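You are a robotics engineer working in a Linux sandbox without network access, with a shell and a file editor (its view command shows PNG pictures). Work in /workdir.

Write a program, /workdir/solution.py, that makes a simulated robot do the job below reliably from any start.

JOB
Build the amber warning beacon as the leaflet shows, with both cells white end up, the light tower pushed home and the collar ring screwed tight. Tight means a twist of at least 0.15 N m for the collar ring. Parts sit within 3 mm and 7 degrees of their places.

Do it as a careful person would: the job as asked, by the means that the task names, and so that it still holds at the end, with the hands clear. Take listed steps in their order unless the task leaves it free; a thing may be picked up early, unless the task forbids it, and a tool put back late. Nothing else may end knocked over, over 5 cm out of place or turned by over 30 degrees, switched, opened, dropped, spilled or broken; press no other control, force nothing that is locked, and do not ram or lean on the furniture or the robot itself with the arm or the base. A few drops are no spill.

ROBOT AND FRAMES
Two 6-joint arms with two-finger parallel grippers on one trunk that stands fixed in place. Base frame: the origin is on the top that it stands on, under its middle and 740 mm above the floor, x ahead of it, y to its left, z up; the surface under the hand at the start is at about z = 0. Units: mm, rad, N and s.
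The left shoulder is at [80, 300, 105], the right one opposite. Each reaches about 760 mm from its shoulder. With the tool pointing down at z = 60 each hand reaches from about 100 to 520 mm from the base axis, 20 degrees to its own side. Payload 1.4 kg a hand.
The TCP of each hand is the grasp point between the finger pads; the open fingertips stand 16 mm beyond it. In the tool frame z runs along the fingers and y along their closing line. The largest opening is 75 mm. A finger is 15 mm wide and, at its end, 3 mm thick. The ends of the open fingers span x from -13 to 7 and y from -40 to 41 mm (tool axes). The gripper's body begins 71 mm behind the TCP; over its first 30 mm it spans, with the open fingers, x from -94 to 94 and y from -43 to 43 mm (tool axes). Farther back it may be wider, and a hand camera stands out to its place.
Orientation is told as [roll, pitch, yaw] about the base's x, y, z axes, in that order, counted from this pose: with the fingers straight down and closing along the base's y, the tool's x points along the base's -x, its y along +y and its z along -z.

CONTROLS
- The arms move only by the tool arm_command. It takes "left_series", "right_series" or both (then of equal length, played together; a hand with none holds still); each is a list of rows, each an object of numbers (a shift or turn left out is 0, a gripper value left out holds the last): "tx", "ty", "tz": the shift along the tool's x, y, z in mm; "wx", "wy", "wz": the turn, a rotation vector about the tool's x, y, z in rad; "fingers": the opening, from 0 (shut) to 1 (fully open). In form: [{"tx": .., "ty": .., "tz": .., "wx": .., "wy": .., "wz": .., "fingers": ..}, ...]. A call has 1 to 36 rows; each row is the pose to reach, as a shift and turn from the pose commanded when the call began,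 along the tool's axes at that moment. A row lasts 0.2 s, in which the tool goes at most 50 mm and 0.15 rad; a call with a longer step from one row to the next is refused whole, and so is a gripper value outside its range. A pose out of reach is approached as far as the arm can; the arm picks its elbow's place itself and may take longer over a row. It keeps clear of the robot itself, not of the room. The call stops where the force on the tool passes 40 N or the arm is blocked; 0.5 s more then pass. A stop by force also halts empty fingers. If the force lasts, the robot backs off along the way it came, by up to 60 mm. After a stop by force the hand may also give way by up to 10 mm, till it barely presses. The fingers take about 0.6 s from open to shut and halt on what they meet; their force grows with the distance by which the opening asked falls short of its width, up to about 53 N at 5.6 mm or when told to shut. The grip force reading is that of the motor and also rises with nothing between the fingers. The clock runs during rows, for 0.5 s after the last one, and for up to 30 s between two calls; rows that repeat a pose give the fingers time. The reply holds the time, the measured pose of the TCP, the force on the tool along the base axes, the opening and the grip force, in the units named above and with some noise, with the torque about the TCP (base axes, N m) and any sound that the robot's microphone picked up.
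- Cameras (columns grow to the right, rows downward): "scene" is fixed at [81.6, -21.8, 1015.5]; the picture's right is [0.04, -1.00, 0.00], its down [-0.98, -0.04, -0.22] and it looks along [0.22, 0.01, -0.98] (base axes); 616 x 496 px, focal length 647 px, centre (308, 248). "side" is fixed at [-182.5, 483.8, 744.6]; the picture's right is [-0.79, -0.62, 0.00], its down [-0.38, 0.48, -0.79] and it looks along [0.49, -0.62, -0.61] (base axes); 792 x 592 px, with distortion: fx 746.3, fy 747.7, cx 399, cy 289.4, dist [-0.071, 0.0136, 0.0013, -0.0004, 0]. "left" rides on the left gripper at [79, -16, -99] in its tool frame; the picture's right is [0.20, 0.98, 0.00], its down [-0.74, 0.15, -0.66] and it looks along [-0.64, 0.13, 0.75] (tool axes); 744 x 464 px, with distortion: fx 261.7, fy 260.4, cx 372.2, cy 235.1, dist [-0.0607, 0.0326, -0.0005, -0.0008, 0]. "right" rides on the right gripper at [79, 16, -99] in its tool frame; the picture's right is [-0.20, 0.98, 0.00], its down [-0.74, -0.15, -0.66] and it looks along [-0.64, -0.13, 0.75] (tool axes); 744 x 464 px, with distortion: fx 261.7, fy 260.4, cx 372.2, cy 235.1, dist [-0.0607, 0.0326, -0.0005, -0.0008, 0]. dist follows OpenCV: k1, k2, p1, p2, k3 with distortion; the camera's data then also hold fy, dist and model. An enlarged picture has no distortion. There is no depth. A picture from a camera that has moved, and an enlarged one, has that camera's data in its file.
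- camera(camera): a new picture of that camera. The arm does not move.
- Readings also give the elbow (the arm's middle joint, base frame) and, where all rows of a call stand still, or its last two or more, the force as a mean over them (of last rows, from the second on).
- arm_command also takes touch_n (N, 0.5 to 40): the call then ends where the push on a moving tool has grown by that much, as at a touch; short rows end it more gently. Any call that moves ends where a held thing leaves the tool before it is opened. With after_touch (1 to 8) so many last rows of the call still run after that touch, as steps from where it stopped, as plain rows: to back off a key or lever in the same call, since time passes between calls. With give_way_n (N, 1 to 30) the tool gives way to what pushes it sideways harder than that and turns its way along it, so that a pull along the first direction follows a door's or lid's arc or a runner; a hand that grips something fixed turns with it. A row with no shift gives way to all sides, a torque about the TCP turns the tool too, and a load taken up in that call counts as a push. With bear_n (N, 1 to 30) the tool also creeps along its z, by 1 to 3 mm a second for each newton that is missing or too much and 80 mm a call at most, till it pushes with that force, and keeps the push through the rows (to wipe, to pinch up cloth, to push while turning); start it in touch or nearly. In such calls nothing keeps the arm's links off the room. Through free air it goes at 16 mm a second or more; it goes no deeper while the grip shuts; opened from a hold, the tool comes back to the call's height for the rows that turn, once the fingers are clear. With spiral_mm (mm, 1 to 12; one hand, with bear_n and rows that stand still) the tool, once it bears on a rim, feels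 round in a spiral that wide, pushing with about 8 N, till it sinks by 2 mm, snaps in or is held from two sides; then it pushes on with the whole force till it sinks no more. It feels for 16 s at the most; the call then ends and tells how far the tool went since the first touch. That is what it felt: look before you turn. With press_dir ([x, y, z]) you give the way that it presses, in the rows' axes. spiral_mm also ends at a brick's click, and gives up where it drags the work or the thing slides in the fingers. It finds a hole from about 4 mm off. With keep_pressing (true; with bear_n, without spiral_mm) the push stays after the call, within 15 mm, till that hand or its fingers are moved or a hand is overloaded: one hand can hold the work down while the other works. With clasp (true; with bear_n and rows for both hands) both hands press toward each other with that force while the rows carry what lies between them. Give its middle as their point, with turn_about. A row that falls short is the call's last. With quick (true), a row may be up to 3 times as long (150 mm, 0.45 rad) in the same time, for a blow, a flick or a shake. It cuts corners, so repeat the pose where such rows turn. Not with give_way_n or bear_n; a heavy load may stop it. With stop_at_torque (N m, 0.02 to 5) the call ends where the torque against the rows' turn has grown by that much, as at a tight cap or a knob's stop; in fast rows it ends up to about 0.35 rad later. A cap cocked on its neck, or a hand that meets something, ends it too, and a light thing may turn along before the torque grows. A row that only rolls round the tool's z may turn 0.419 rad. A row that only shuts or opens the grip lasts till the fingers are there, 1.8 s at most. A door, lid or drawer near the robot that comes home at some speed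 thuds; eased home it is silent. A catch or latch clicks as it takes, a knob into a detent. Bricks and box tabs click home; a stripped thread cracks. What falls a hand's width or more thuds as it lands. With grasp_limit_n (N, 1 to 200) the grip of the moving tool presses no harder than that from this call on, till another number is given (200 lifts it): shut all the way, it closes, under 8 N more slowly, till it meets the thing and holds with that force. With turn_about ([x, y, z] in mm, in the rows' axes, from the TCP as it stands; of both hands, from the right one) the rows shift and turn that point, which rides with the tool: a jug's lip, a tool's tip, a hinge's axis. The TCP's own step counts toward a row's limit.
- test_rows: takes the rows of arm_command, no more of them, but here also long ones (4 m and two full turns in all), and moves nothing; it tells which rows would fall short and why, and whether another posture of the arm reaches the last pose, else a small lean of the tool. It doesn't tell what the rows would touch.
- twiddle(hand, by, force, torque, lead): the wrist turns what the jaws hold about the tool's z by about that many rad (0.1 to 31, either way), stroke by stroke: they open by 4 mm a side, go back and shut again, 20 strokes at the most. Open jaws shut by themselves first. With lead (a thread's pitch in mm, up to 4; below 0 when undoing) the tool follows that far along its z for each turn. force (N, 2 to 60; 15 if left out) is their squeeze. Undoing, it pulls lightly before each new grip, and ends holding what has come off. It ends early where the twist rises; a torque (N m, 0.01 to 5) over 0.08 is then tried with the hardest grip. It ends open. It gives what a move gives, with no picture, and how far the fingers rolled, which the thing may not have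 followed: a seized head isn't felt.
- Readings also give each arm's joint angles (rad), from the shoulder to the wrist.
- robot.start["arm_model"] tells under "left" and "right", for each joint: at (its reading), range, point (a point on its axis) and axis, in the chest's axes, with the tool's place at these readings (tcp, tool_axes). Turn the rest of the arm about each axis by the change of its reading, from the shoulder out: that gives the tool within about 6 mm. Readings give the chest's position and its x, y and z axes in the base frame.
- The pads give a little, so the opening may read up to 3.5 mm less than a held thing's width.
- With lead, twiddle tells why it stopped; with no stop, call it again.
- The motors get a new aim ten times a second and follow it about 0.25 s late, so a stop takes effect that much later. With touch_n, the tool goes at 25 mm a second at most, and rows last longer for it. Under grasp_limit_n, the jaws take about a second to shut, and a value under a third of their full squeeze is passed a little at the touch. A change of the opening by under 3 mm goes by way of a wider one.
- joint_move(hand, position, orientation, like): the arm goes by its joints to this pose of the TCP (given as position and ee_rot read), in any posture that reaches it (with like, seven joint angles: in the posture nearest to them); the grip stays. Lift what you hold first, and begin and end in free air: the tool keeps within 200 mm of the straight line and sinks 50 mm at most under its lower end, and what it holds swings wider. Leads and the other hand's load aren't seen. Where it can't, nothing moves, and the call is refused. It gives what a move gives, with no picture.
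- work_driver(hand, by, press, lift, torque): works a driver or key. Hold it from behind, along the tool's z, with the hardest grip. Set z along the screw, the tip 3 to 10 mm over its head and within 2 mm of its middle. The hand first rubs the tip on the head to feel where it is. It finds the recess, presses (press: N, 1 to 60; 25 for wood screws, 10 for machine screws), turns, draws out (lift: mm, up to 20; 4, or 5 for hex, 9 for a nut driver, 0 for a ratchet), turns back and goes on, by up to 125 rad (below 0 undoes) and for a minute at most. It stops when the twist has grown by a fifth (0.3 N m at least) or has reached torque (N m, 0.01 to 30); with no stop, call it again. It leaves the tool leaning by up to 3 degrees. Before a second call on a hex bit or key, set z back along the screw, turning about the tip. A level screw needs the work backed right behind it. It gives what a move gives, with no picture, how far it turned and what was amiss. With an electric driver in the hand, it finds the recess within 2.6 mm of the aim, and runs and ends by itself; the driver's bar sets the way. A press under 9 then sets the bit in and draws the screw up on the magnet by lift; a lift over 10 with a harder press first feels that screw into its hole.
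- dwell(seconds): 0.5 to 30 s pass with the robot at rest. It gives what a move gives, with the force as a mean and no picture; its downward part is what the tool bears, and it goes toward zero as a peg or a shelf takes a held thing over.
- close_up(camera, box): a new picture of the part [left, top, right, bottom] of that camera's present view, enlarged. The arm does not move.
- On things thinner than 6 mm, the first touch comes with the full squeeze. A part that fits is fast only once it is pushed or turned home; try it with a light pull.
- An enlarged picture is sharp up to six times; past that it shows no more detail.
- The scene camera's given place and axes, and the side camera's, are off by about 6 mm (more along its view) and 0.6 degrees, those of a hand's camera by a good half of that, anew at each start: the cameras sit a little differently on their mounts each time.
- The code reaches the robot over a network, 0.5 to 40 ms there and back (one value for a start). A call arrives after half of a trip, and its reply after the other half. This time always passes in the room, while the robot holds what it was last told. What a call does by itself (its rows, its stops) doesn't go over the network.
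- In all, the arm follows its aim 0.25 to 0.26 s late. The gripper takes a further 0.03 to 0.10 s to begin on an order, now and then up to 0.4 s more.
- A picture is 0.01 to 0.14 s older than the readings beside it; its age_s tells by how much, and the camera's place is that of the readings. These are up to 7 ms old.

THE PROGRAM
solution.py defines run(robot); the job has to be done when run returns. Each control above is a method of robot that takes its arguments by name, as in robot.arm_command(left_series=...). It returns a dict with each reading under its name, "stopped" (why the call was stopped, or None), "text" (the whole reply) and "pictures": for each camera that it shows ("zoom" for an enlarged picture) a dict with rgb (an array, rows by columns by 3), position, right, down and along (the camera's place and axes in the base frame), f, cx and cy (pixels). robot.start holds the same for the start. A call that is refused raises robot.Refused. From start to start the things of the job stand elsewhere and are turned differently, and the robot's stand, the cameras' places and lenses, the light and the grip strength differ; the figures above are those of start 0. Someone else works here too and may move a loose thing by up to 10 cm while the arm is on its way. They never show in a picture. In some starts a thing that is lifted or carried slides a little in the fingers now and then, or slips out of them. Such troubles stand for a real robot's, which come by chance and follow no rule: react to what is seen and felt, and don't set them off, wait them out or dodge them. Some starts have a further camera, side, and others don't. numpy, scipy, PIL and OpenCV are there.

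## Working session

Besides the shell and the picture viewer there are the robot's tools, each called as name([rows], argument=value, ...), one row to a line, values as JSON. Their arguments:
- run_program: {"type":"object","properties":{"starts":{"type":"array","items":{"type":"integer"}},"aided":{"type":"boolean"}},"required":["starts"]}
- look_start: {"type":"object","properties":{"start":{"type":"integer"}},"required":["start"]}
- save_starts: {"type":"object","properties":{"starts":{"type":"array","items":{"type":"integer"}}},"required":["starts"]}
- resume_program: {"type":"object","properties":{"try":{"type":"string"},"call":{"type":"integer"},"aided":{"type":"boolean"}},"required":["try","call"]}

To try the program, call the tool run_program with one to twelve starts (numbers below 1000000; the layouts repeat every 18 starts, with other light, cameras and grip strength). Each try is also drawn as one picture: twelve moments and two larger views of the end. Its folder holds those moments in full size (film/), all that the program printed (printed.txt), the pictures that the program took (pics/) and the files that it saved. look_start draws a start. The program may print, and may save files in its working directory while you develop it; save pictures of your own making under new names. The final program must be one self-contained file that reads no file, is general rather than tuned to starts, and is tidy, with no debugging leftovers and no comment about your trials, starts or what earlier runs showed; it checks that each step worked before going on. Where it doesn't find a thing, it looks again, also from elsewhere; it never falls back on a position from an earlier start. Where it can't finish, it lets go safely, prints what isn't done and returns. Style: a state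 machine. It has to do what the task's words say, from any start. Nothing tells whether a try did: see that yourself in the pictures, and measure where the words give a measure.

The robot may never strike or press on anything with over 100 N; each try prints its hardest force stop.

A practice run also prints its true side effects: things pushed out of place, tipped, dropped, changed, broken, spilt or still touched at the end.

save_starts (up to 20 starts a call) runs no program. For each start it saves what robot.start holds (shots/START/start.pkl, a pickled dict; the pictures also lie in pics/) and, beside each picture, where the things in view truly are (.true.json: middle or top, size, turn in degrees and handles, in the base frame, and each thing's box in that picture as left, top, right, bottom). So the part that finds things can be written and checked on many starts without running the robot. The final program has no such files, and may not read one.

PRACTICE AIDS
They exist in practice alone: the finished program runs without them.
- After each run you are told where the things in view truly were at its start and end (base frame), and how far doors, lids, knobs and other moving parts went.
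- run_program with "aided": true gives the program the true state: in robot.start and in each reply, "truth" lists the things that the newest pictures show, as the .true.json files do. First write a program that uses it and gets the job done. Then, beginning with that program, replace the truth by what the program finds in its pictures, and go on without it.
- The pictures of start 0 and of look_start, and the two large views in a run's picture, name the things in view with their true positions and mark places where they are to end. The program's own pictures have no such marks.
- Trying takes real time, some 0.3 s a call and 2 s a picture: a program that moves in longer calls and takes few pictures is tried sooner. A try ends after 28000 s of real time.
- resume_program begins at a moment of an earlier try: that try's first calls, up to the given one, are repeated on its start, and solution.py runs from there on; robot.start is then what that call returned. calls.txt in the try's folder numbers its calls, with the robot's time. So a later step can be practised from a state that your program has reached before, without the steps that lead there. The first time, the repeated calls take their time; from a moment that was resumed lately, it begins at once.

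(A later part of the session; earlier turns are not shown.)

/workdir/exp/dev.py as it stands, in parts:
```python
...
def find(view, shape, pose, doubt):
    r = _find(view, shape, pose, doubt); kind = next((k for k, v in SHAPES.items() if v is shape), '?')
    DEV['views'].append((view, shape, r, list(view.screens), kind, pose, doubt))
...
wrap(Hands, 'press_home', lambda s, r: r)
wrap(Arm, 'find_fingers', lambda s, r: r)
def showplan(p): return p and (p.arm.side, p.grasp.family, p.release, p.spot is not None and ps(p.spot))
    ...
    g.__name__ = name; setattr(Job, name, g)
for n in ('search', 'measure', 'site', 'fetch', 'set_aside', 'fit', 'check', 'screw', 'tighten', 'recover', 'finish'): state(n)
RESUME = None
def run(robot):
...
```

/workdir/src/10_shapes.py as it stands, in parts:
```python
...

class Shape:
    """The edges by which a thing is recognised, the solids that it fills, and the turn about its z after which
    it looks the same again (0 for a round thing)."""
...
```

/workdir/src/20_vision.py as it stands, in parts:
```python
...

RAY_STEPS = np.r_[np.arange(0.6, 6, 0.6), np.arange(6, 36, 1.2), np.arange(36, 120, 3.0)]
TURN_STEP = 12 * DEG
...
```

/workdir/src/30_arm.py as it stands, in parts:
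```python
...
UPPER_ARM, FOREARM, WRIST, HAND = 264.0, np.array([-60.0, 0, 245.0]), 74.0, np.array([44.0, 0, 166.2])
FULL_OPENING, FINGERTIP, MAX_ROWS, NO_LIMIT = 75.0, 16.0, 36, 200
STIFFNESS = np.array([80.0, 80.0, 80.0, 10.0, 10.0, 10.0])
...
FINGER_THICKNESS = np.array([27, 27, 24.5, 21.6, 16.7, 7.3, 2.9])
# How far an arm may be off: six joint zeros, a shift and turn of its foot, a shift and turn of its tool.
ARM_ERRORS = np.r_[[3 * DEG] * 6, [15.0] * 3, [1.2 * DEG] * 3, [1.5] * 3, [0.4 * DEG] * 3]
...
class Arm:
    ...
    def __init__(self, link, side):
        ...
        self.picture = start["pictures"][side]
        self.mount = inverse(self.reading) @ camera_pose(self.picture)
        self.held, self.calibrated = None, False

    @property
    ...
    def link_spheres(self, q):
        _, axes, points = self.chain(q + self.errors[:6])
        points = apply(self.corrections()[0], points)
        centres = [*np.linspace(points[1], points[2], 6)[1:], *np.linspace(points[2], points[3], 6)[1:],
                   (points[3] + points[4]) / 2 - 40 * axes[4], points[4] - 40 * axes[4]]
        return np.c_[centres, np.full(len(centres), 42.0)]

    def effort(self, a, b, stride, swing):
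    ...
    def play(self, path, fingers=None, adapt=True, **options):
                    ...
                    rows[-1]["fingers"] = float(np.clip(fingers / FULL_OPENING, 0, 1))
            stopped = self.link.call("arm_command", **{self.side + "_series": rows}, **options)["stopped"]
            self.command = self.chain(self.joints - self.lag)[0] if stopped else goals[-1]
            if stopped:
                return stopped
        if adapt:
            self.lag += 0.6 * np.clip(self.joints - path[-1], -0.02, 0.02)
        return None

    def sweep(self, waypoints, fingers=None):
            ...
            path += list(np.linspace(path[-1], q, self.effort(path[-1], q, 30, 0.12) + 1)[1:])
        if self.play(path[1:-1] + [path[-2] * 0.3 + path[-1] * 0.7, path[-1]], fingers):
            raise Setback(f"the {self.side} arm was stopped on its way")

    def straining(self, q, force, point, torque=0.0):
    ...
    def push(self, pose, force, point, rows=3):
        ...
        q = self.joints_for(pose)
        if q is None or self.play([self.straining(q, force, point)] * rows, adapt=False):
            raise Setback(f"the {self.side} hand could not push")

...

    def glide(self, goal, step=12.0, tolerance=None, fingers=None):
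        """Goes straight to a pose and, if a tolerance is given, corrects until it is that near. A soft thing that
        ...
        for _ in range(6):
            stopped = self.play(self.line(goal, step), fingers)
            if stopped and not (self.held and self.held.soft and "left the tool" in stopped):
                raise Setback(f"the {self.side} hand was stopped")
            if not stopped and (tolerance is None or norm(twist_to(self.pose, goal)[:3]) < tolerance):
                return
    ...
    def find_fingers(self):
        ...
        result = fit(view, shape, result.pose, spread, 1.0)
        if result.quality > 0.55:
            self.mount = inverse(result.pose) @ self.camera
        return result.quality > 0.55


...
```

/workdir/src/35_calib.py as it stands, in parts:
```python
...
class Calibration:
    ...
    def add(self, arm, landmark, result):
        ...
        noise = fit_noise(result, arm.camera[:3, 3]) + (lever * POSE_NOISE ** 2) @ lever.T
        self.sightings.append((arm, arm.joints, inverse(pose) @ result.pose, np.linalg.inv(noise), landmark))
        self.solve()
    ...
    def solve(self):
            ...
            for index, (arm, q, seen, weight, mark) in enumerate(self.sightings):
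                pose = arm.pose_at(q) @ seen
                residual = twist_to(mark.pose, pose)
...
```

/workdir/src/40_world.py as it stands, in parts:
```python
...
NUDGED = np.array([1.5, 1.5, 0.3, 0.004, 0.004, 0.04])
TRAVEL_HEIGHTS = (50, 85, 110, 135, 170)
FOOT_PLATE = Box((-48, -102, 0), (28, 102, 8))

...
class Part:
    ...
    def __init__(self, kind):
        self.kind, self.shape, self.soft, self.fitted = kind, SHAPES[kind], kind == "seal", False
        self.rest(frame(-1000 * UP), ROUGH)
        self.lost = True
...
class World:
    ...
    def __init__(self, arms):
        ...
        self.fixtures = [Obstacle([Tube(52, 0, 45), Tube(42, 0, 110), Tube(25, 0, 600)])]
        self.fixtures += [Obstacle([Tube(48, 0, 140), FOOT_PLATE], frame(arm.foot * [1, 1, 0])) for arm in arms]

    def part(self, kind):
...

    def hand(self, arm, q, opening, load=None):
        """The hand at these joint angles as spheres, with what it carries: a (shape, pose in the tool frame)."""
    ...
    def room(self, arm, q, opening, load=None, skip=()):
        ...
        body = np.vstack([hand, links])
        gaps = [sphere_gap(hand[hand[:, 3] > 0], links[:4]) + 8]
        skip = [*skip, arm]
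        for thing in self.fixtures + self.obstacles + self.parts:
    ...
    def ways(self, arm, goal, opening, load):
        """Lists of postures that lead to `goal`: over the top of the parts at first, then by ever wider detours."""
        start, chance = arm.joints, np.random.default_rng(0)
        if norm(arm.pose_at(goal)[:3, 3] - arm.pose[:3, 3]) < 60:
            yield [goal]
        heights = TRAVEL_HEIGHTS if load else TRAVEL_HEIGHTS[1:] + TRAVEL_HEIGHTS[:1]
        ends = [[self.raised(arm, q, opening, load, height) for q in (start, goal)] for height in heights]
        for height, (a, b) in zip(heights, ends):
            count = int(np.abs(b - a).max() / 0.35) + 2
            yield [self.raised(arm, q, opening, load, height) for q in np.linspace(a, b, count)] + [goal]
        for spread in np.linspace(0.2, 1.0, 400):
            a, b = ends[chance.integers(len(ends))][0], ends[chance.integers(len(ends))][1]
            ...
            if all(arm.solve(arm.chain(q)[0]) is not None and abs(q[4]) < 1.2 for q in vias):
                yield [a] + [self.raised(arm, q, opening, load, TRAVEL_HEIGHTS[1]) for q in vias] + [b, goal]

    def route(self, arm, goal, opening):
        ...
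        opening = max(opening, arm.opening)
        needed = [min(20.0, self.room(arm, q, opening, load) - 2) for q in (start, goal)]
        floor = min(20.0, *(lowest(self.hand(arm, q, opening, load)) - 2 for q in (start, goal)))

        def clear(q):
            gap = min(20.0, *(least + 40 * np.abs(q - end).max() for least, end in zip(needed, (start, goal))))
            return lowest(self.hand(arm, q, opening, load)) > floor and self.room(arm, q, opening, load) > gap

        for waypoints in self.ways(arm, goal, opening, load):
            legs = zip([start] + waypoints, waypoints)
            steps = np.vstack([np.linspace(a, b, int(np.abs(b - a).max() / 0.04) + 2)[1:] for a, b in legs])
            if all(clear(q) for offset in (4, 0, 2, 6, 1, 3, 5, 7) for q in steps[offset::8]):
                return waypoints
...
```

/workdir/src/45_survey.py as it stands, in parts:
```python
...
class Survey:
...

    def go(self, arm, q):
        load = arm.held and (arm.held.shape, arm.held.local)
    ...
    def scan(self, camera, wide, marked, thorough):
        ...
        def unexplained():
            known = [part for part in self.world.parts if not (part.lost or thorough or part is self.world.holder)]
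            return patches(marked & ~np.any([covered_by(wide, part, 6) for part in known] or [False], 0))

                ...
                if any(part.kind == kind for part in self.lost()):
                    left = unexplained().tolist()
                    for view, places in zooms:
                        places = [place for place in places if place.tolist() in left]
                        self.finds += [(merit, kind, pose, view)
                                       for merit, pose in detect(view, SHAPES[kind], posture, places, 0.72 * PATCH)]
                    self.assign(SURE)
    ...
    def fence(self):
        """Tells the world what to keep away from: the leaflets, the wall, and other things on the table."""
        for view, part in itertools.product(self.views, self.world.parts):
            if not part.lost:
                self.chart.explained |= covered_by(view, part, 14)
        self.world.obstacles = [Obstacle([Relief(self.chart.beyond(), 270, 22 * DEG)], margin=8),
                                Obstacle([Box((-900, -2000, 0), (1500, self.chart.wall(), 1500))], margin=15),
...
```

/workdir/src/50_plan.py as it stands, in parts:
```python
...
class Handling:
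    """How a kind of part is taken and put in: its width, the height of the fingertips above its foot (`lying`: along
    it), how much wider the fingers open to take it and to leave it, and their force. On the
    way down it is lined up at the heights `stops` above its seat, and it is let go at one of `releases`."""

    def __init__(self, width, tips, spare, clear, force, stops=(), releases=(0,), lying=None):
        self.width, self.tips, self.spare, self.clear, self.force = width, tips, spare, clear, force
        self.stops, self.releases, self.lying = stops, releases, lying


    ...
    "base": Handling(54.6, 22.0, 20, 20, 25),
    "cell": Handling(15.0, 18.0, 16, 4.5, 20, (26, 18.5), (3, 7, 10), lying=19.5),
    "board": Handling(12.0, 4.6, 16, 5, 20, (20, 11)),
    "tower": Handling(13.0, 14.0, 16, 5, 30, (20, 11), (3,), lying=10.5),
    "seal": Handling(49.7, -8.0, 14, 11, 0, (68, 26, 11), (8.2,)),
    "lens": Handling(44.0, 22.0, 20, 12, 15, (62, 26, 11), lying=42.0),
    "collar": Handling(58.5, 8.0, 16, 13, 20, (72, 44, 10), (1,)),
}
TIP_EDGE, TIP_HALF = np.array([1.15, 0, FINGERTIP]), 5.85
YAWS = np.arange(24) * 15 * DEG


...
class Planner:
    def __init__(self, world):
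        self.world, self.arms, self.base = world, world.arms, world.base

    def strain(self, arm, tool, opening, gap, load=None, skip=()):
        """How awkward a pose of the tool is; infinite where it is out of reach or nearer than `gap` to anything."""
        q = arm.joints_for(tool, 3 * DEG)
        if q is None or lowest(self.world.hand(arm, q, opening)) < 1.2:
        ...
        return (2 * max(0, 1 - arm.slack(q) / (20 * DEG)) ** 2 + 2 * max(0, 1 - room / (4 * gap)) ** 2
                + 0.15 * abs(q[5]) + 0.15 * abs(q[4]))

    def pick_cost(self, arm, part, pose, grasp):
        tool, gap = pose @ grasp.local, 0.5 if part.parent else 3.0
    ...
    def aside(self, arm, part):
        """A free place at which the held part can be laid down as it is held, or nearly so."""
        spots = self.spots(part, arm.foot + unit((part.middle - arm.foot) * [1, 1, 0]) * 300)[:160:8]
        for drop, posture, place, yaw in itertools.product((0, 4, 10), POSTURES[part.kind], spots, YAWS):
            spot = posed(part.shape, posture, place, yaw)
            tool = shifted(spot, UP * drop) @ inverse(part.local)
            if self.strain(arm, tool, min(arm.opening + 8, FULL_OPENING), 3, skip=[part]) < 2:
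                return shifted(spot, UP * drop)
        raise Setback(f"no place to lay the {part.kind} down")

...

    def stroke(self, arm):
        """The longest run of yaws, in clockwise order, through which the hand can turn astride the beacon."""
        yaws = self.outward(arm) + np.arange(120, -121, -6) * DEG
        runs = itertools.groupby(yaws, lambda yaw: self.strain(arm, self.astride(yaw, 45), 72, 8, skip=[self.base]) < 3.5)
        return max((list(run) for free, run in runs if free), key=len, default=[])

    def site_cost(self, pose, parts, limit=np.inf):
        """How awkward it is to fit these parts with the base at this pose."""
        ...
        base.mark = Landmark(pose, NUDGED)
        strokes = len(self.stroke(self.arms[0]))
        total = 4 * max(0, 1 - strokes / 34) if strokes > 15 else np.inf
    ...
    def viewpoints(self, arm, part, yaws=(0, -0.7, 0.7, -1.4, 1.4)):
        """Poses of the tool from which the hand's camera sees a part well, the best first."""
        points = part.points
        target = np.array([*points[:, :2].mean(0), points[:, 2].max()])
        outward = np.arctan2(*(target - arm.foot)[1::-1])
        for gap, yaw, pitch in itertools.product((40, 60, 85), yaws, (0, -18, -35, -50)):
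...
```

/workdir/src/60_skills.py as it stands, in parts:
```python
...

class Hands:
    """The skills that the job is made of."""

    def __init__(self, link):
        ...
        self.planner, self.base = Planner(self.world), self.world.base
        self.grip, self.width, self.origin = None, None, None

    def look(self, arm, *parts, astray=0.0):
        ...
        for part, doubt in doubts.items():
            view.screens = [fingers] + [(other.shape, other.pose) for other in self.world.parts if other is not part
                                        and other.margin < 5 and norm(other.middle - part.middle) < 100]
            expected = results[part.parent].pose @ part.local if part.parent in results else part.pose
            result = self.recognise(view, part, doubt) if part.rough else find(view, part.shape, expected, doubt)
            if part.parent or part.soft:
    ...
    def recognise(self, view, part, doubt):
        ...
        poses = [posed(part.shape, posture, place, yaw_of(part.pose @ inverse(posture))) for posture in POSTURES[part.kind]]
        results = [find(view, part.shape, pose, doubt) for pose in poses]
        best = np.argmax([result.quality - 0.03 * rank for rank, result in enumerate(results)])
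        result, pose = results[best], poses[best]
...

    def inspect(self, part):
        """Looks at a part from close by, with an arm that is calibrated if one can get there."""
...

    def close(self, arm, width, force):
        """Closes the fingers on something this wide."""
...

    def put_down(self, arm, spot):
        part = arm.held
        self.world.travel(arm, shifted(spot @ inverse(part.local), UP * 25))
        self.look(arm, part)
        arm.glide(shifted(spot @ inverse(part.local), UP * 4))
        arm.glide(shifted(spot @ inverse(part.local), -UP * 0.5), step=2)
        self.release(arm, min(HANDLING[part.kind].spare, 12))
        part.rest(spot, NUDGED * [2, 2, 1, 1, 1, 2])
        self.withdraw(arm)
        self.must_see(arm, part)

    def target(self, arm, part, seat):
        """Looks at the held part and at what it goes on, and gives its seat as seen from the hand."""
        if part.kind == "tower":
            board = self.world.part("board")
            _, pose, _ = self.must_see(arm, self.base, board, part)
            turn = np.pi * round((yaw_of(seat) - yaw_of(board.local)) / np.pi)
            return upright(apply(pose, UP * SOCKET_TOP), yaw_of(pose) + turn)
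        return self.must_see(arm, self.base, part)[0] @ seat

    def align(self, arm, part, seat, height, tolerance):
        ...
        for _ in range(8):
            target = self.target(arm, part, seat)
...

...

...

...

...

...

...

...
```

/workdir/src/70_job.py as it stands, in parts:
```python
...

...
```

```bash
cd /workdir && cp -r src src_v033 && cat src/00_head.py exp/sub.py && cat > exp/p1.py <<'E'
exec(open('/workdir/exp/sub.py').read())
sub('src/20_vision.py','np.arange(36, 120, 3.0)]','np.arange(36, 108, 3.0), np.arange(108, 220, 6.0)]')
# shapes
sub('src/10_shapes.py','''class Shape:
''','''class Moved:
    """An edge or a solid of one thing, at the pose that this has on another."""

    def __init__(self, item, pose):
        self.item, self.pose, self.cue = item, pose, getattr(item, "cue", None)

    def distance(self, points):
        return self.item.distance(apply(inverse(self.pose), points))

    def sample(self, eye):
        points, tangents, sides, keep = self.item.sample(apply(inverse(self.pose), eye))
        return apply(self.pose, points), tangents @ self.pose[:3, :3].T, sides @ self.pose[:3, :3].T, keep


class Shape:
''')
# arm
sub('src/30_arm.py','''        self.mount = inverse(self.reading) @ camera_pose(self.picture)
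        self.held, self.calibrated = None, False
''','''        self.mount = self.given_mount = inverse(self.reading) @ camera_pose(self.picture)
        self.held, self.calibrated, self.mount_fixes = None, False, []
''')
sub('src/30_arm.py','''        _, axes, points = self.chain(q + self.errors[:6])
        points = apply(self.corrections()[0], points)
        centres = [*np.linspace(points[1], points[2], 6)[1:], *np.linspace(points[2], points[3], 6)[1:],
                   (points[3] + points[4]) / 2 - 40 * axes[4], points[4] - 40 * axes[4]]
        return np.c_[centres, np.full(len(centres), 42.0)]
''','''        """The upper arm, the elbow, the forearm and the wrist."""
        _, axes, points = self.chain(q + self.errors[:6])
        points = apply(self.corrections()[0], points)
        centres = [*np.linspace(points[1], points[2], 6)[1:], *np.linspace(points[2], points[3], 6)[1:],
                   (points[3] + points[4]) / 2 - 40 * axes[4], points[4] - 20 * axes[4], points[4] - 58 * axes[4]]
        return np.c_[centres, [42] * 4 + [64] + [42] * 4 + [52] + [42] * 3]

    def own_gap(self, q, opening):
        """The gap between the hand and the arm's own foot and upper arm, if these joint angles were the true ones."""
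        pose, _, points = self.chain(q)
        spheres = hand_spheres(round(opening), self.side)
        centres, upper = apply(pose, spheres[:, :3]), np.linspace(points[1], points[2], 6)[1:5]
        to_upper = np.linalg.norm(centres[:, None] - upper, axis=-1).min(1) - 34
        return float((np.minimum(to_upper, PEDESTAL.distance(centres - self.foot * [1, 1, 0])) - spheres[:, 3]).min())
''')
sub('src/30_arm.py','''# How far an arm may be off''','''PEDESTAL = Tube(48, 0, 140)
# How far an arm may be off''')
sub('src/30_arm.py','''            stopped = self.link.call("arm_command", **{self.side + "_series": rows}, **options)["stopped"]
            self.command = self.chain(self.joints - self.lag)[0] if stopped else goals[-1]
            if stopped:
                return stopped
        if adapt:
            self.lag += 0.6 * np.clip(self.joints - path[-1], -0.02, 0.02)
        return None
''','''            reply = self.link.call("arm_command", **{self.side + "_series": rows}, **options)
            fell_short = "out of reach" in reply["text"]
            self.command = self.chain(self.joints - self.lag)[0] if reply["stopped"] or fell_short else goals[-1]
            if reply["stopped"] or "leant on" in reply["text"]:
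                return reply["stopped"] or "it leant on something"
            if fell_short and np.abs(self.joints - path[:begin + MAX_ROWS][-1]).max() > 0.04:
                return "it fell short"
        if adapt and not fell_short:
            self.lag = np.clip(self.lag + 0.6 * np.clip(self.joints - path[-1], -0.02, 0.02), -MAX_LAG, MAX_LAG)
        return None
''')
sub('src/30_arm.py','FULL_OPENING, FINGERTIP, MAX_ROWS, NO_LIMIT = 75.0, 16.0, 36, 200','FULL_OPENING, FINGERTIP, MAX_ROWS, NO_LIMIT, MAX_LAG = 75.0, 16.0, 36, 200, 0.05')
sub('src/30_arm.py','''        if self.play(path[1:-1] + [path[-2] * 0.3 + path[-1] * 0.7, path[-1]], fingers):
            raise Setback(f"the {self.side} arm was stopped on its way")
''','''        stopped = self.play(path[1:-1] + [path[-2] * 0.3 + path[-1] * 0.7, path[-1]], fingers)
        if stopped:
            raise Setback(f"the {self.side} arm did not get there: {stopped}")
''')
sub('src/30_arm.py','''    def glide(self, goal, step=12.0, tolerance=None, fingers=None):''','''    def glide(self, goal, step=12.0, tolerance=None, adapt=True):''')
sub('src/30_arm.py','''            stopped = self.play(self.line(goal, step), fingers)
            if stopped and not (self.held and self.held.soft and "left the tool" in stopped):
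                raise Setback(f"the {self.side} hand was stopped")
''','''            stopped = self.play(self.line(goal, step), adapt=adapt)
            if stopped and not (self.held and self.held.soft and "left the tool" in stopped):
                raise Setback(f"the {self.side} hand did not get there: {stopped}")
''')
sub('src/30_arm.py','''        if result.quality > 0.55:
            self.mount = inverse(result.pose) @ self.camera
        return result.quality > 0.55
''','''        if result.quality > 0.55:
            self.mount_fixes.append(twist_to(self.given_mount, inverse(result.pose) @ self.camera))
            self.mount = nudged(self.given_mount, np.median(self.mount_fixes, 0))
''')
# calibration
sub('src/35_calib.py','self.sightings.append((arm, arm.joints, inverse(pose) @ result.pose,','self.sightings.append((arm, arm.joints, inverse(arm.camera) @ result.pose,')
sub('src/35_calib.py','pose = arm.pose_at(q) @ seen','pose = arm.pose_at(q) @ arm.mount @ seen')
# world
sub('src/40_world.py','''        self.fixtures += [Obstacle([Tube(48, 0, 140), FOOT_PLATE], frame(arm.foot * [1, 1, 0])) for arm in arms]
''','''        self.fixtures += [Obstacle([PEDESTAL, FOOT_PLATE], frame(arm.foot * [1, 1, 0])) for arm in arms]
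''')
sub('src/40_world.py','''    def hand(self, arm, q, opening, load=None):''','''    def figure(self, part):
        """The shape by which a part is recognised, with all that has been fitted to it."""
        riders = [other for other in self.parts if other.parent is part and other.fitted]
        edges = [Moved(edge, rider.local) for rider in riders for edge in rider.shape.edges]
        solids = [Moved(solid, rider.local) for rider in riders for solid in rider.shape.solids]
        return Shape(part.shape.edges + edges, part.shape.solids + solids, part.shape.period * (1 + (len(riders) == 1)))

    def top(self, part):
        """The height of a part with all that rides on it."""
        return max(other.points[:, 2].max() for other in self.parts if carried_by(other, [part]))

    def hand(self, arm, q, opening, load=None):''')
sub('src/40_world.py','''        gaps = [sphere_gap(hand[hand[:, 3] > 0], links[:4]) + 8]
''','''        gaps = [arm.own_gap(q, opening) - 12, arm.own_gap(q + arm.errors[:6], opening) - 6, lowest(links) - 15]
''')
sub('src/40_world.py','''        """Lists of postures that lead to `goal`: over the top of the parts at first, then by ever wider detours."""
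        start, chance = arm.joints, np.random.default_rng(0)
        if norm(arm.pose_at(goal)[:3, 3] - arm.pose[:3, 3]) < 60:
            yield [goal]
        heights = TRAVEL_HEIGHTS if load else TRAVEL_HEIGHTS[1:] + TRAVEL_HEIGHTS[:1]
        ends = [[self.raised(arm, q, opening, load, height) for q in (start, goal)] for height in heights]
        for height, (a, b) in zip(heights, ends):
            count = int(np.abs(b - a).max() / 0.35) + 2
            yield [self.raised(arm, q, opening, load, height) for q in np.linspace(a, b, count)] + [goal]
''','''        """Lists of postures that lead to `goal`, each with the room that it should leave: over the top of the parts
        at first, then by ever wider detours."""
        start, chance = arm.joints, np.random.default_rng(0)
        if norm(arm.pose_at(goal)[:3, 3] - arm.pose[:3, 3]) < 60:
            yield [goal], AMPLE_ROOM
        heights = TRAVEL_HEIGHTS if load else TRAVEL_HEIGHTS[1:] + TRAVEL_HEIGHTS[:1]
        ends = [[self.raised(arm, q, opening, load, height) for q in (start, goal)] for height in heights]
        for room, (height, (a, b)) in itertools.product((AMPLE_ROOM, SCANT_ROOM), zip(heights, ends)):
            count = int(np.abs(b - a).max() / 0.35) + 2
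            yield [self.raised(arm, q, opening, load, height) for q in np.linspace(a, b, count)] + [goal], room
''')
sub('src/40_world.py','''for q in vias] + [b, goal]
''','''for q in vias] + [b, goal], SCANT_ROOM
''')
sub('src/40_world.py','''        needed = [min(20.0, self.room(arm, q, opening, load) - 2) for q in (start, goal)]
        floor = min(20.0, *(lowest(self.hand(arm, q, opening, load)) - 2 for q in (start, goal)))

        def clear(q):
            gap = min(20.0, *(least + 40 * np.abs(q - end).max() for least, end in zip(needed, (start, goal))))
            return lowest(self.hand(arm, q, opening, load)) > floor and self.room(arm, q, opening, load) > gap

        for waypoints in self.ways(arm, goal, opening, load):
''','''        needed = [self.room(arm, q, opening, load) - 2 for q in (start, goal)]
        floor = min(AMPLE_ROOM, *(lowest(self.hand(arm, q, opening, load)) - 2 for q in (start, goal)))

        def clear(q, room):
            gap = min(room, *(least + 2 * room * np.abs(q - end).max() for least, end in zip(needed, (start, goal))))
            return lowest(self.hand(arm, q, opening, load)) > floor and self.room(arm, q, opening, load) > gap

        for waypoints, room in self.ways(arm, goal, opening, load):
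''')
sub('src/40_world.py','if all(clear(q) for offset','if all(clear(q, room) for offset')
sub('src/40_world.py','TRAVEL_HEIGHTS = (50, 85, 110, 135, 170)\n','TRAVEL_HEIGHTS, AMPLE_ROOM, SCANT_ROOM = (50, 85, 110, 135, 170), 20.0, 9.0\n')
sub('src/40_world.py','''self.kind, self.shape, self.soft, self.fitted = kind, SHAPES[kind], kind == "seal", False
''','''self.kind, self.shape, self.soft = kind, SHAPES[kind], kind == "seal"
        self.seat, self.fitted = None, False
''')
# survey
sub('src/45_survey.py','''            known = [part for part in self.world.parts if not (part.lost or thorough or part is self.world.holder)]
''','''            known = [part for part in self.known() if not thorough and part is not self.world.holder]
''')
sub('src/45_survey.py','''    def go(self, arm, q):''','''    def known(self):
        return [part for part in self.world.parts if not part.lost and not carried_by(part, self.lost())]

    def go(self, arm, q):''')
sub('src/45_survey.py','''                    left = unexplained().tolist()
''','''                    left, shape = unexplained().tolist(), self.world.figure(self.world.part(kind))
''')
sub('src/45_survey.py','detect(view, SHAPES[kind], posture, places, 0.72 * PATCH)','detect(view, shape, posture, places, 0.72 * PATCH)')
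sub('src/45_survey.py','''        for view, part in itertools.product(self.views, self.world.parts):
            if not part.lost:
                self.chart.explained |= covered_by(view, part, 14)
''','''        for view, part in itertools.product(self.views, self.known()):
            self.chart.explained |= covered_by(view, part, 14)
''')
E
python exp/p1.py; python - <<'E'
exec(open('/workdir/exp/common.py').read())
for k in (109,110,112):
    print(k,[np.abs(state(f).world.arms[0].lag).max().round(3) for f in sorted(glob.glob(f'/workdir/runs/033_start{k}/state_*'))][:14])
E
grep -A3 'CHECK lens\|CHECK tower\|CHECK collar' runs/033_start109/log.txt runs/029_start0/log.txt | grep look | cut -c1-170
```

```text
"""Builds the amber warning beacon: cells, flasher board, light tower, seal ring, lens and collar ring.

Parts are found in the fixed cameras and then measured in enlarged hand-camera pictures by fitting their
outlines. The same pictures calibrate each arm, whose readings are some degrees off. A state machine takes the
leaflet's steps in order, looks at the result of each one, and repeats what did not work.
Units: mm, rad, N. Poses are 4 x 4 matrices in the base frame.
"""
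import collections
import functools
import itertools

import cv2
import numpy as np
from scipy import ndimage

UP = np.array([0.0, 0.0, 1.0])
DEG = np.pi / 180


class Setback(Exception):
    """A step did not work out; the state machine looks again and decides what to repeat."""


class Missing(Setback):
    def __init__(self, part):
        super().__init__(f"the {part.kind} is not where it was expected")
        self.part = part


def sub(f,a,b,n=1):
    f='/workdir/'+f; s=open(f).read(); assert s.count(a)>=1,(f,a); assert n==0 or s.count(a)==1,('many',f,a); open(f,'w').write(s.replace(a,b))
109 [np.float64(0.003), np.float64(0.002), np.float64(0.002), np.float64(0.025), np.float64(0.028), np.float64(0.028), np.float64(0.026), np.float64(0.024), np.float64(0.024), np.float64(0.0), np.float64(0.027), np.float64(0.027), np.float64(0.027), np.float64(0.026)]
110 [np.float64(0.008), np.float64(0.004), np.float64(0.004), np.float64(0.005), np.float64(0.005), np.float64(0.005), np.float64(0.003), np.float64(0.007), np.float64(0.0), np.float64(0.004), np.float64(0.003), np.float64(0.002), np.float64(0.007), np.float64(0.004)]
112 [np.float64(0.005), np.float64(0.005), np.float64(0.006), np.float64(0.0), np.float64(0.005), np.float64(0.003), np.float64(0.004), np.float64(0.004), np.float64(0.008), np.float64(0.005)]
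runs/033_start109/log.txt-[227 305s] look base q 0.78 n 112 moved [-1.12  0.48  0.6 ] [ 0.3  0.4 -0.3] sd [2.3 2.3 1.5] -> [ 294.6 -164.2    0.6] yaw 0.4 tilt 0.4
runs/033_start109/log.txt-[227 305s] look tower q 0.77 n 61 moved [0.16 0.01 0.09] [ 0.9 -0.3 -0.2] sd [1. 1. 2.] -> [ 295.2 -164.5   78.3] yaw -179.8 tilt 1.1
runs/033_start109/log.txt-[321 402s] look base q 0.83 n 145 moved [-0.91 -1.12  0.97] [-0.1 -0.   0. ] sd [2.1 2.1 1.4] -> [ 294.2 -165.7    1. ] yaw -0.1 tilt 0.1
runs/033_start109/log.txt-[321 402s] look lens q 0.85 n 112 moved [ 0.71 -0.   -0.65] [ 0.1 -0.9  0. ] sd [1. 1. 2.] -> [ 294.8 -165.6   50.3] yaw 14.9 tilt 1.0
runs/033_start109/log.txt-[354 443s] look base q 0.82 n 68 moved [-0.59 -0.02  0.56] [-0.   0.1 -0. ] sd [2.1 2.1 1.4] -> [ 294.5 -164.7    0.6] yaw -0.1 tilt 0.1
runs/033_start109/log.txt-[354 443s] look collar q 0.89 n 98 moved [ 0.45  0.14 -0.66] [ 0.1 -0.1 -0. ] sd [1. 1. 2.] -> [ 295.1 -164.5   41.4] yaw 74.9 tilt 0.1
runs/029_start0/log.txt-[246 333s] look base q 0.46 n 79 moved [-1.01  1.21  0.35] [ 0.   0.3 -0. ] sd [2.4 2.3 1.6] -> [ 339.5 -179.9    0.3] yaw -7.2 tilt 0.3
runs/029_start0/log.txt-[246 333s] look tower q 0.70 n 26 moved [ 0.49 -1.06  0.84] [-0.6  0.5  0.5] sd [1. 1. 2.] -> [ 340.4 -181.    78.8] yaw 173.3 tilt 1.0
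runs/029_start0/log.txt-[393 479s] look base q 0.83 n 131 moved [-0.94 -1.1   1.14] [-0.  0. -0.] sd [2.1 2.1 1.4] -> [ 339.1 -181.6    1.1] yaw -7.0 tilt 0.1
runs/029_start0/log.txt-[393 479s] look lens q 0.84 n 109 moved [ 0.84  0.07 -1.01] [-0.1 -1.  -0. ] sd [1. 1. 2.] -> [ 339.9 -181.5   50.1] yaw -37.0 tilt 0.9
runs/029_start0/log.txt-[433 528s] look base q 0.81 n 60 moved [-0.54  0.14  0.53] [ 0.   0.1 -0. ] sd [2.1 2.1 1.4] -> [ 339.5 -180.5    0.5] yaw -7.0 tilt 0.1
runs/029_start0/log.txt-[433 528s] look collar q 0.91 n 95 moved [ 0.51  0.27 -0.78] [-0.1 -0.1  0. ] sd [1. 1. 2.] -> [ 340.  -180.2   41.3] yaw -112.0 tilt 0.1
```

```bash
cd /workdir && cat > exp/p2.py <<'E'
exec(open('/workdir/exp/sub.py').read())
sub('src/30_arm.py','self.command = self.chain(self.joints - self.lag)[0] if reply["stopped"] or fell_short else goals[-1]','self.command = self.reading if reply["stopped"] or fell_short else goals[-1]')
sub('src/30_arm.py','36, 200, 0.05','36, 200, 0.03')
P='src/50_plan.py'
sub(P,'''    it), how much wider the fingers open to take it and to leave it, and their force. On the
    way down it is lined up at the heights `stops` above its seat, and it is let go at one of `releases`."""

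    def __init__(self, width, tips, spare, clear, force, stops=(), releases=(0,), lying=None):
        self.width, self.tips, self.spare, self.clear, self.force = width, tips, spare, clear, force
        self.stops, self.releases, self.lying = stops, releases, lying
''','''    it), how much wider the fingers open to take it and to leave it, and their force. On the way down it is lined up
    at the heights `stops` above its seat, it could catch on a rim at `entry`, and it is let go at one of `releases`."""

    def __init__(self, width, tips, spare, clear, force, stops=(), entry=None, releases=(0,), lying=None):
        self.width, self.tips, self.spare, self.clear, self.force = width, tips, spare, clear, force
        self.stops, self.entry, self.releases, self.lying = stops, entry, releases, lying
''')
sub(P,'''(26, 18.5), (3, 7, 10), lying=19.5)''','''(26, 18), NECK_TOP - WELL_FLOOR, (3, 7, 10), lying=19.5)''')
sub(P,'''5, 20, (20, 11)),''','''5, 20, (20, 11), POST_TIP - POST_SHOULDER),''')
sub(P,'''(20, 11), (3,), lying=10.5)''','''(20, 11), BLADE_LENGTH, (3,), lying=10.5)''')
sub(P,'''(68, 26, 11), (8.2,))''','''(68, 26, 11), None, (8.2,))''')
sub(P,'''(62, 26, 11), lying=42.0)''','''(62, 24, 7), 3.3, lying=42.0)''')
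sub(P,'''(72, 44, 10), (1,))''','''(72, 44, 14), 10, (1,))''')
sub(P,'''        self.world, self.arms, self.base = world, world.arms, world.base

    def strain''','''        self.world, self.arms, self.base = world, world.arms, world.base
        self.shunned = []

    def strain''')
sub(P,'''        """How awkward a pose of the tool is; infinite where it is out of reach or nearer than `gap` to anything."""''',
'''        """How awkward a pose of the tool is; infinite where it is out of reach or nearer than `gap` to anything.
        Postures near those in which something went wrong count as more awkward."""''')
sub(P,'''                + 0.15 * abs(q[5]) + 0.15 * abs(q[4]))
''','''                + 0.15 * abs(q[5]) + 0.15 * abs(q[4])
                + sum(np.exp(-norm(q - failed) ** 2 / 0.1) for other, failed in self.shunned if other is arm))
''')
sub(P,'''        """A free place at which the held part can be laid down as it is held, or nearly so."""
        spots = self.spots(part, arm.foot + unit((part.middle - arm.foot) * [1, 1, 0]) * 300)[:160:8]
        for drop, posture, place, yaw in itertools.product((0, 4, 10), POSTURES[part.kind], spots, YAWS):
            spot = posed(part.shape, posture, place, yaw)
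            tool = shifted(spot, UP * drop) @ inverse(part.local)
            if self.strain(arm, tool, min(arm.opening + 8, FULL_OPENING), 3, skip=[part]) < 2:
                return shifted(spot, UP * drop)
''','''        """A free place at which the held part can be laid down, or else be let go as it is, close to the table."""
        spots = self.spots(part, arm.foot + unit((part.middle - arm.foot) * [1, 1, 0]) * 300)[:160:8]
        as_held, opening = shifted(part.pose, -UP * part.points[:, 2].min()), min(arm.opening + 12, FULL_OPENING)
        postures = [posture for posture in POSTURES[part.kind] if posture[2, 3] < 10] + [as_held]
        for posture, drop, place, yaw in itertools.product(postures, (0, 4, 10), spots, YAWS):
            spot = shifted(posed(part.shape, posture, place, yaw), UP * drop)
            if all(self.strain(arm, shifted(spot, UP * height) @ inverse(part.local), opening, 3, skip=[part]) < 2
                   for height in (0, HOVER)):
                return spot
''')
sub(P,'YAWS = np.arange(24) * 15 * DEG\n','YAWS, HOVER = np.arange(24) * 15 * DEG, 25.0\n')
sub(P,'72, 8, skip=[self.base]) < 3.5)','72, 8, skip=[self.base]) < np.inf)')
sub(P,'''        points = part.points
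        target = np.array([*points[:, :2].mean(0), points[:, 2].max()])
''','''        target = part.middle + UP * self.world.top(part)
''')
S='src/60_skills.py'
sub(S,'''        results = [find(view, part.shape, pose, doubt) for pose in poses]
''','''        results = [find(view, self.world.figure(part), pose, doubt) for pose in poses]
''')
sub(S,'''            view.screens = [fingers] + [(other.shape, other.pose) for other in self.world.parts if other is not part
                                        and other.margin < 5 and norm(other.middle - part.middle) < 100]
''','''            view.screens = [fingers] + [(other.shape, other.pose) for other in self.world.parts if other is not part
                                        and other.margin < 5 and norm(other.middle - part.middle) < 100
                                        and not (part.rough and other.parent is part)]
''')
a=open('/workdir/'+S).read()
i,j=a.index('    def inspect(self, part):'),a.index('    def close(self, arm, width, force):')
a=a[:i]+'''    def visit(self, arm, viewpoint):
        self.world.travel(arm, viewpoint, FULL_OPENING)
        if len(arm.mount_fixes) < 4:
            arm.find_fingers()

    def inspect(self, *parts):
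        """Looks at parts from close by, from one side after another; gives their poses as they are seen."""
        missing = parts[0]
        for arm in sorted(self.arms, key=lambda arm: not arm.calibrated):
            viewpoints = list(itertools.islice(self.planner.viewpoints(arm, parts[0]), 0, 9, 4))
            for number, viewpoint in enumerate(viewpoints):
                self.visit(arm, viewpoint)
                poses = self.look(arm, *parts, astray=8 * number)
                missing = next((part for part, pose in zip(parts, poses) if pose is None), None)
                if missing is None:
                    if not arm.calibrated:
                        self.calibrate(arm, parts[0])
                    return poses
            if viewpoints:
                break
        raise Missing(missing)

    def calibrate(self, arm, part):
        """Looks at a part from several sides."""
        for yaw in (-0.9, 0.9, 0.0):
            viewpoint = next(self.planner.viewpoints(arm, part, [yaw]), None)
            if viewpoint is not None:
                self.visit(arm, viewpoint)
                self.must_see(arm, part)
        if not arm.mount_fixes:
            raise Setback(f"the {arm.side} hand's camera does not make out the fingers")
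        arm.calibrated = True

    def pick(self, arm, part, grasp):
        self.world.travel(arm, shifted(part.pose @ grasp.local, UP * grasp.rise), grasp.opening)
        arm.open_to(grasp.opening)
        pose, = self.must_see(arm, part)
        if norm(twist_to(arm.pose, shifted(pose @ grasp.local, UP * grasp.rise))[:3]) > 1.5:
            arm.glide(shifted(pose @ grasp.local, UP * grasp.rise), tolerance=2.0)
        arm.glide(shifted(pose @ grasp.local, UP * 4))
        pose, = self.must_see(arm, part)
        arm.glide(pose @ grasp.local, step=3, tolerance=0.8)
        pose, = self.must_see(arm, part)
        if norm(twist_to(arm.pose, pose @ grasp.local)[:3]) > 3:
            raise Setback(f"the fingers are not round the {part.kind}")
        if part.mark is not None:
            pose = nudged(pose, 0.5 * twist_to(pose, part.pose))
        if part.soft:
            self.pinch(arm, grasp.width)
        else:
            self.close(arm, grasp.width, HANDLING[part.kind].force)
        if not -5 < arm.opening - grasp.width < 2.5:
            arm.open_to(grasp.opening)
            raise Missing(part)
        part.ride(arm, pose)
        part.local[:3, 3] -= [0, apply(part.local, grasp.local[:3, 3])[1], 0]
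        arm.held, self.grip, self.width = part, part.local, arm.opening
        if part.soft:
            arm.rise(40, step=45)
        else:
            arm.rise(grasp.rise, step=8)
        self.must_see(arm, part)

'''+a[j:]
i,j=a.index('    def put_down(self, arm, spot):'),a.index('    def unsettle(self):')
a=a[:i]+'''    def put_down(self, arm, spot):
        part = arm.held
        self.world.travel(arm, over(spot, HOVER, part))
        self.look(arm, part)
        arm.glide(over(spot, 4, part))
        arm.glide(over(spot, -0.5, part), step=2, adapt=False)
        self.release(arm, min(HANDLING[part.kind].spare, 12))
        part.rest(spot, NUDGED * [2, 2, 1, 1, 1, 2])
        self.withdraw(arm)
        self.must_see(arm, part)

    def target(self, arm, part):
        """Looks at the held part and at what it goes on, and gives its seat as seen from the hand."""
        if part.kind == "tower":
            board = self.world.part("board")
            _, pose, _ = self.must_see(arm, self.base, board, part)
            turn = np.pi * round((yaw_of(part.seat) - yaw_of(board.local)) / np.pi)
            return upright(apply(pose, UP * SOCKET_TOP), yaw_of(pose) + turn)
        return self.must_see(arm, self.base, part)[0] @ part.seat

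    def align(self, arm, part, height, tolerance, bias=0.0):
        """Corrects, look by look, until the held part is right over its seat, shifted by `bias`; gives that place."""
        lever = {"board": 14, "tower": 4}.get(part.kind, 0)
        for _ in range(10):
            target = shifted(self.target(arm, part), bias)
            twist = twist_to(arm.pose @ bearing(part), shifted(target, UP * height))
            if norm(twist[:2]) + lever * abs(twist[5]) < tolerance and abs(twist[2]) < 1.8 and norm(twist[3:5]) < 0.035:
                return target
            if self.planner.strain(arm, over(target, height, part), arm.opening, 0.2, skip=[part]) == np.inf:
                raise Setback(f"the {part.kind} has slid too far in the fingers")
            arm.glide(over(target, height, part), step=5)
            tolerance *= 1.12
        raise Setback(f"the {part.kind} cannot be lined up with its seat")

    def insert(self, arm, part, release):
        """Lowers the held part, step by step and under the eye of the hand's camera, to `release` mm over its seat."""
        *stops, last = HANDLING[part.kind].stops
        self.world.travel(arm, over(self.base.pose @ part.seat, stops[0], part))
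        for height, below in zip(stops, stops[1:] + [last]):
            arm.glide(over(self.align(arm, part, height, 1.5 if height == stops[0] else 0.9), below, part), step=5)
        if part.soft:
            target = self.align(arm, part, last, 0.45)
            release = max(FINGERTIP - part.local[2, 3], 0) + 0.7
        else:
            target = self.enter(arm, part)
        if (part.pose - target)[2, 3] > release + 0.5:
            arm.glide(over(target, release, part), step=2, adapt=False)
        self.unsettle()

    def enter(self, arm, part):
        """Lowers the held part past the rim on which it could catch, and gives its seat. If it does catch, its
        height is known, which tells how far the camera has misjudged it along the line of sight."""
        handling, misjudged, sight = HANDLING[part.kind], 0.0, 0 * UP
        for feel in (0, 0, 0.8, -0.8, 1.6, -1.6):
            target = self.align(arm, part, handling.stops[-1], 0.45, (misjudged + feel) * sight * [1, 1, 0])
            arm.glide(over(target, handling.entry - 5.3, part), step=1.5, adapt=False)
            seat = self.target(arm, part)
            height, sight = (part.pose - seat)[2, 3], unit(part.pose[:3, 3] - arm.camera[:3, 3])
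            if height < handling.entry - 2:
                return target
            misjudged = np.clip((height - handling.entry) / sight[2], -1.5, 1.5)
            arm.rise(handling.stops[-1] + 1 - height, step=3)
        raise Setback(f"the {part.kind} does not go in")

'''+a[j:]
a=a.replace('''    def set_on_thread(self, arm, part):''','''    def press_on(self, arm, part):
        """Pushes a part home with the fingertips on its top."""
        yaws, top = self.planner.stroke(arm), self.world.top(part)
        self.world.travel(arm, self.planner.astride(yaws[len(yaws) // 2], top + 14), 3)
        for height in (6, 0.5):
            axis = upright(self.must_see(arm, self.base, part)[1][:3, 3] * [1, 1, 0])
            arm.glide(self.planner.astride(yaws[len(yaws) // 2], top + height, axis), step=3)
        self.press_home(arm, shifted(axis, UP * top))
        self.unsettle()
        self.withdraw(arm)

    def set_on_thread(self, arm, part):''')
a=a.replace('''    def press_home(self, arm, part):
        """Pushes the held part straight down, harder and harder; tells whether it was heard to snap in."""
        start, self.link.sounds = arm.pose, []
''','''    def press_home(self, arm, pose):
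        """Pushes straight down on the thing at this pose, harder and harder; tells whether it was heard to snap in."""
        start, point, self.link.sounds = arm.pose, pose[:3, 3], []
''').replace('force, part.pose[:3, 3])\n            if self.link','force, point)\n            if self.link').replace('force + 4, part.pose[:3, 3])','force + 4, point)').replace('GIVE * force)), 0, part.pose[:3, 3])','GIVE * force)), 0, point)')
a=a.replace('''class Hands:
''','''def over(pose, height, part):
    """The pose of the tool at which the part that it holds is so high over a pose."""
    return shifted(pose, UP * height) @ inverse(bearing(part))


class Hands:
''').replace('self.grip, self.width, self.origin = None, None, None','self.grip, self.width = None, None')
a=a.replace('''            top = max(part.points[:, 2].max() for part in self.world.parts if carried_by(part, [self.base]))
            self.withdraw(arm)
            self.world.travel(arm, self.planner.astride(yaw, top + 8), opening)
''','''            self.withdraw(arm)
            self.world.travel(arm, self.planner.astride(yaw, self.world.top(self.base) + 8), opening)
''')
a=a.replace('''        yaws = self.planner.stroke(arm)
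        if len(yaws) < 12:
            raise Setback("no room to turn the hand about the beacon")
        for index''','''        yaws = self.planner.stroke(arm)
        for index''')
a=a.replace('''    def yaws(self):
        yaws = self.planner.stroke(self.arm)
        if len(yaws) < 12:
            raise Setback("no room to turn the hand about the beacon")
        return yaws

''','').replace('self.yaws()','self.planner.stroke(self.arm)')
open('/workdir/'+S,'w').write(a)
sub(P,'''    def stroke(self, arm):
''','''    def free_yaws(self, arm):
''')
sub(P,'''    def site_cost(self, pose''','''    def stroke(self, arm):
        yaws = self.free_yaws(arm)
        if len(yaws) < 12:
            raise Setback("no room to turn the hand about the beacon")
        return yaws

    def site_cost(self, pose''')
sub(P,'strokes = len(self.stroke(self.arms[0]))','strokes = len(self.free_yaws(self.arms[0]))')
J='src/70_job.py'
a=open('/workdir/'+J).read()
a=a.replace('EASY, PATIENCE = 2.8, 6','EASY, PATIENCE, STAMINA = 2.8, 6, 30')
a=a.replace('''        self.setbacks, self.stagings = collections.Counter(), collections.Counter()
''','''        self.visits, self.setbacks, self.stagings = (collections.Counter() for _ in range(3))
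''')
a=a.replace('''        state = self.begin
        while state is not None:
            try:
                state = state()
            except Setback as setback:
                print(f"{state.__name__}: {setback}")
                stage = len(self.waiting), state.__name__
                self.setback = setback
                self.setbacks[stage] += 1
                state = self.recover if self.setbacks[stage] < PATIENCE else self.finish
''','''        state = self.begin
        while state is not None:
            stage = len(self.waiting), state.__name__
            self.visits[stage] += 1
            if self.setbacks[stage] >= PATIENCE or (self.visits[stage] > STAMINA and state != self.decide):
                state = self.finish
            try:
                state = state()
            except Setback as setback:
                print(f"{state.__name__}: {setback}")
                self.setback, state = setback, self.recover
                self.setbacks[stage] += 1
''')
a=a.replace('''        except Missing:
            if part is not self.world.holder:
                self.survey.refuted.append((part.kind, part.middle))
                raise
''','''        except Missing:
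            if part is not self.world.holder:
                self.survey.refuted.append((part.kind, part.middle))
                raise
''')
i=a.index('    def fit(self):'); j=a.index('    def screw(self):')
a=a[:i]+'''    def fit(self):
        hands, arm = self.hands, self.holding
        part = arm.held
        self.tries += 1
        cost, part.seat, release = self.planner.best_seat(arm, part, inverse(bearing(part)), arm.opening, gap=0.4)
        if cost == np.inf:
            return self.set_aside
        hands.insert(arm, part, release)
        home = part.kind != "tower" or hands.press_home(arm, part.pose)
        if part.kind == "collar":
            hands.set_on_thread(arm, part)
        hands.release(arm, HANDLING[part.kind].clear)
        part.ride(self.base, self.base.pose @ part.seat)
        self.placed = part
        if part.kind == "seal":
            hands.centre_seal(self.world.arms[0])
        else:
            hands.withdraw(arm)
        return self.check if home else self.press

    def press(self):
        self.hands.press_on(self.world.arms[0], self.placed)
        return self.check

    def check(self):
        """Looks whether the part that was put in sits in its place. If it does not, the tower is pressed once
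        more, and any other part is taken again as it is."""
        part = self.placed
        base, pose = self.hands.inspect(self.base, part)
        error = twist_to(base @ part.seat, pose)
        part.fitted = norm(error[:2]) < 2.2 and abs(error[2]) < 2.2 and norm(error[3:5]) < 5 * DEG
        if part.kind == "tower" and not part.fitted:
            return self.press
        self.placed = None
        if not part.fitted:
            part.local = inverse(base) @ pose
            raise Setback(f"the {part.kind} does not sit in its place")
        self.planner.shunned.clear()
        return self.decide

'''+a[j:]
i=a.index('    def recover(self):'); j=a.index('    def retreat(self):')
a=a[:i]+'''    def recover(self):
        """Takes stock after a setback: what has left the hand, what has gone missing; then the hand is drawn clear."""
        arm, missing, self.setback = self.holding, getattr(self.setback, "part", None), None
        self.planner.shunned += [(arm, arm.joints) for arm in self.world.arms]
        if arm and not self.hands.holds(arm):
            self.dropped(arm, arm.held)
        elif missing and not carried_by(missing, self.world.arms):
            self.miss(missing)
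        for arm in self.world.arms:
            self.hands.withdraw(arm)
        return self.decide

    def dropped(self, arm, part):
        """A part has left the hand. It is looked for in its seat if it was over that, or else on the table below."""
        self.hands.release(arm, HANDLING[part.kind].width + 4 - arm.opening)
        if part.seat is not None and norm(part.middle - self.base.middle) < 20:
            part.ride(self.base, self.base.pose @ part.seat)
            self.placed = part
        else:
            part.rest(posed(part.shape, POSTURES[part.kind][0], part.middle, yaw_of(part.pose)), ROUGH)
            self.sited &= part is not self.base

    def miss(self, part):
        """A part was not seen where it should be. First it is given a closer look, then it is searched for."""
        if part.fitted:
            part.fitted, self.placed = False, part
            return
        lost = part.rough or part.parent is not None
        part.rest(part.pose, ROUGH)
        part.lost = lost
        self.sited &= part is not self.base
        self.placed = None if part is self.placed else self.placed

    def finish(self):
        """Lays down what is still held, takes the hands away, and tells how the job stands."""
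        for step in (self.set_aside, self.recover, self.set_aside, self.recover, self.retreat):
            try:
                if self.holding or step == self.retreat:
                    step()
            except Setback as setback:
                print(setback)
        undone = [f"fitting the {part.kind}" for part in self.waiting] + ["tightening the collar"] * (not self.tight)
        print("Not done: " + ", ".join(undone) if undone else "The beacon is built.")

'''+a[j:]
open('/workdir/'+J,'w').write(a)
D='exp/dev.py'
sub(D,"wrap(Arm, 'find_fingers', lambda s, r: r)","wrap(Arm, 'find_fingers', lambda s, r: (len(s.mount_fixes), s.mount_fixes and tw(s.mount_fixes[-1])))\nwrap(Hands, 'enter'); wrap(Hands, 'press_on')")
sub(D,"'screw', 'tighten', 'recover', 'finish'): state(n)","'screw', 'tighten', 'recover', 'finish', 'press'): state(n)")
sub(D,"kind = next((k for k, v in SHAPES.items() if v is shape), '?')","kind = next((k for k, v in SHAPES.items() if v.edges[0] is shape.edges[0]), '?')")
sub(D,"RESUME = None","""_target = Hands.target
def target(self, arm, part):
    t = _target(self, arm, part); e = twist_to(t, part.pose); ax = unit((part.pose[:3, 3] - arm.camera[:3, 3]) * [1, 1, 0])
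    log('  off %s away %.2f side %.2f h %.2f' % (part.kind, e[:3] @ ax, e[:3] @ np.cross(UP, ax), e[2]), (e[3:] / DEG).round(1)); return t
Hands.target = target
RESUME = None""")
E
python exp/p2.py && grep -n 'def shifted' -A4 src/05_geom.py && ./build.sh exp/dev.py && grep -n 'origin\b' src/[67]*.py; sed -i 's/look \\|  arm \[rl\]/look \\|  off \\|FINGERS\\|fingers =>\\|ENTER\\|  arm [rl]/' lg.sh; cat lg.sh
```

```text
31:def shifted(pose, shift):
32-    return frame(pose[:3, 3] + shift, pose[:3, :3])
33-
34-
35-def nudged(pose, twist):
2429 solution.py
#!/bin/bash
# lg.sh run start: the log without looks and arm calls
grep -v 'look \|  off \|FINGERS\|fingers =>\|ENTER\|  arm [rl]\|STATE\|ALIGN\|\] turn \|STRADDLE\|\] HEIGHT\|\] DIRECT\|\] PICK\|\] INSERT\|\] INSPECT\|== MEASURE' runs/$1_start$2/log.txt | cut -c1-200 | uniq | awk '{k=$0; sub(/^\[[0-9]* [0-9]*s\] /,"",k); if (!(seen[$0]++)) print}'
```

```bash
cd /workdir && python - <<'E'
exec(open('/workdir/exp/sub.py').read())
sub('src/60_skills.py','(0, 0, 0.8, -0.8, 1.6, -1.6)','(0, 0, 1.2, -1.2, 2.4, -2.4)')
sub('src/60_skills.py','        self.collar.local = frame(UP','        self.collar.local = self.collar.seat = frame(UP')
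E
./build.sh exp/dev.py
```

```text
2429 solution.py
```

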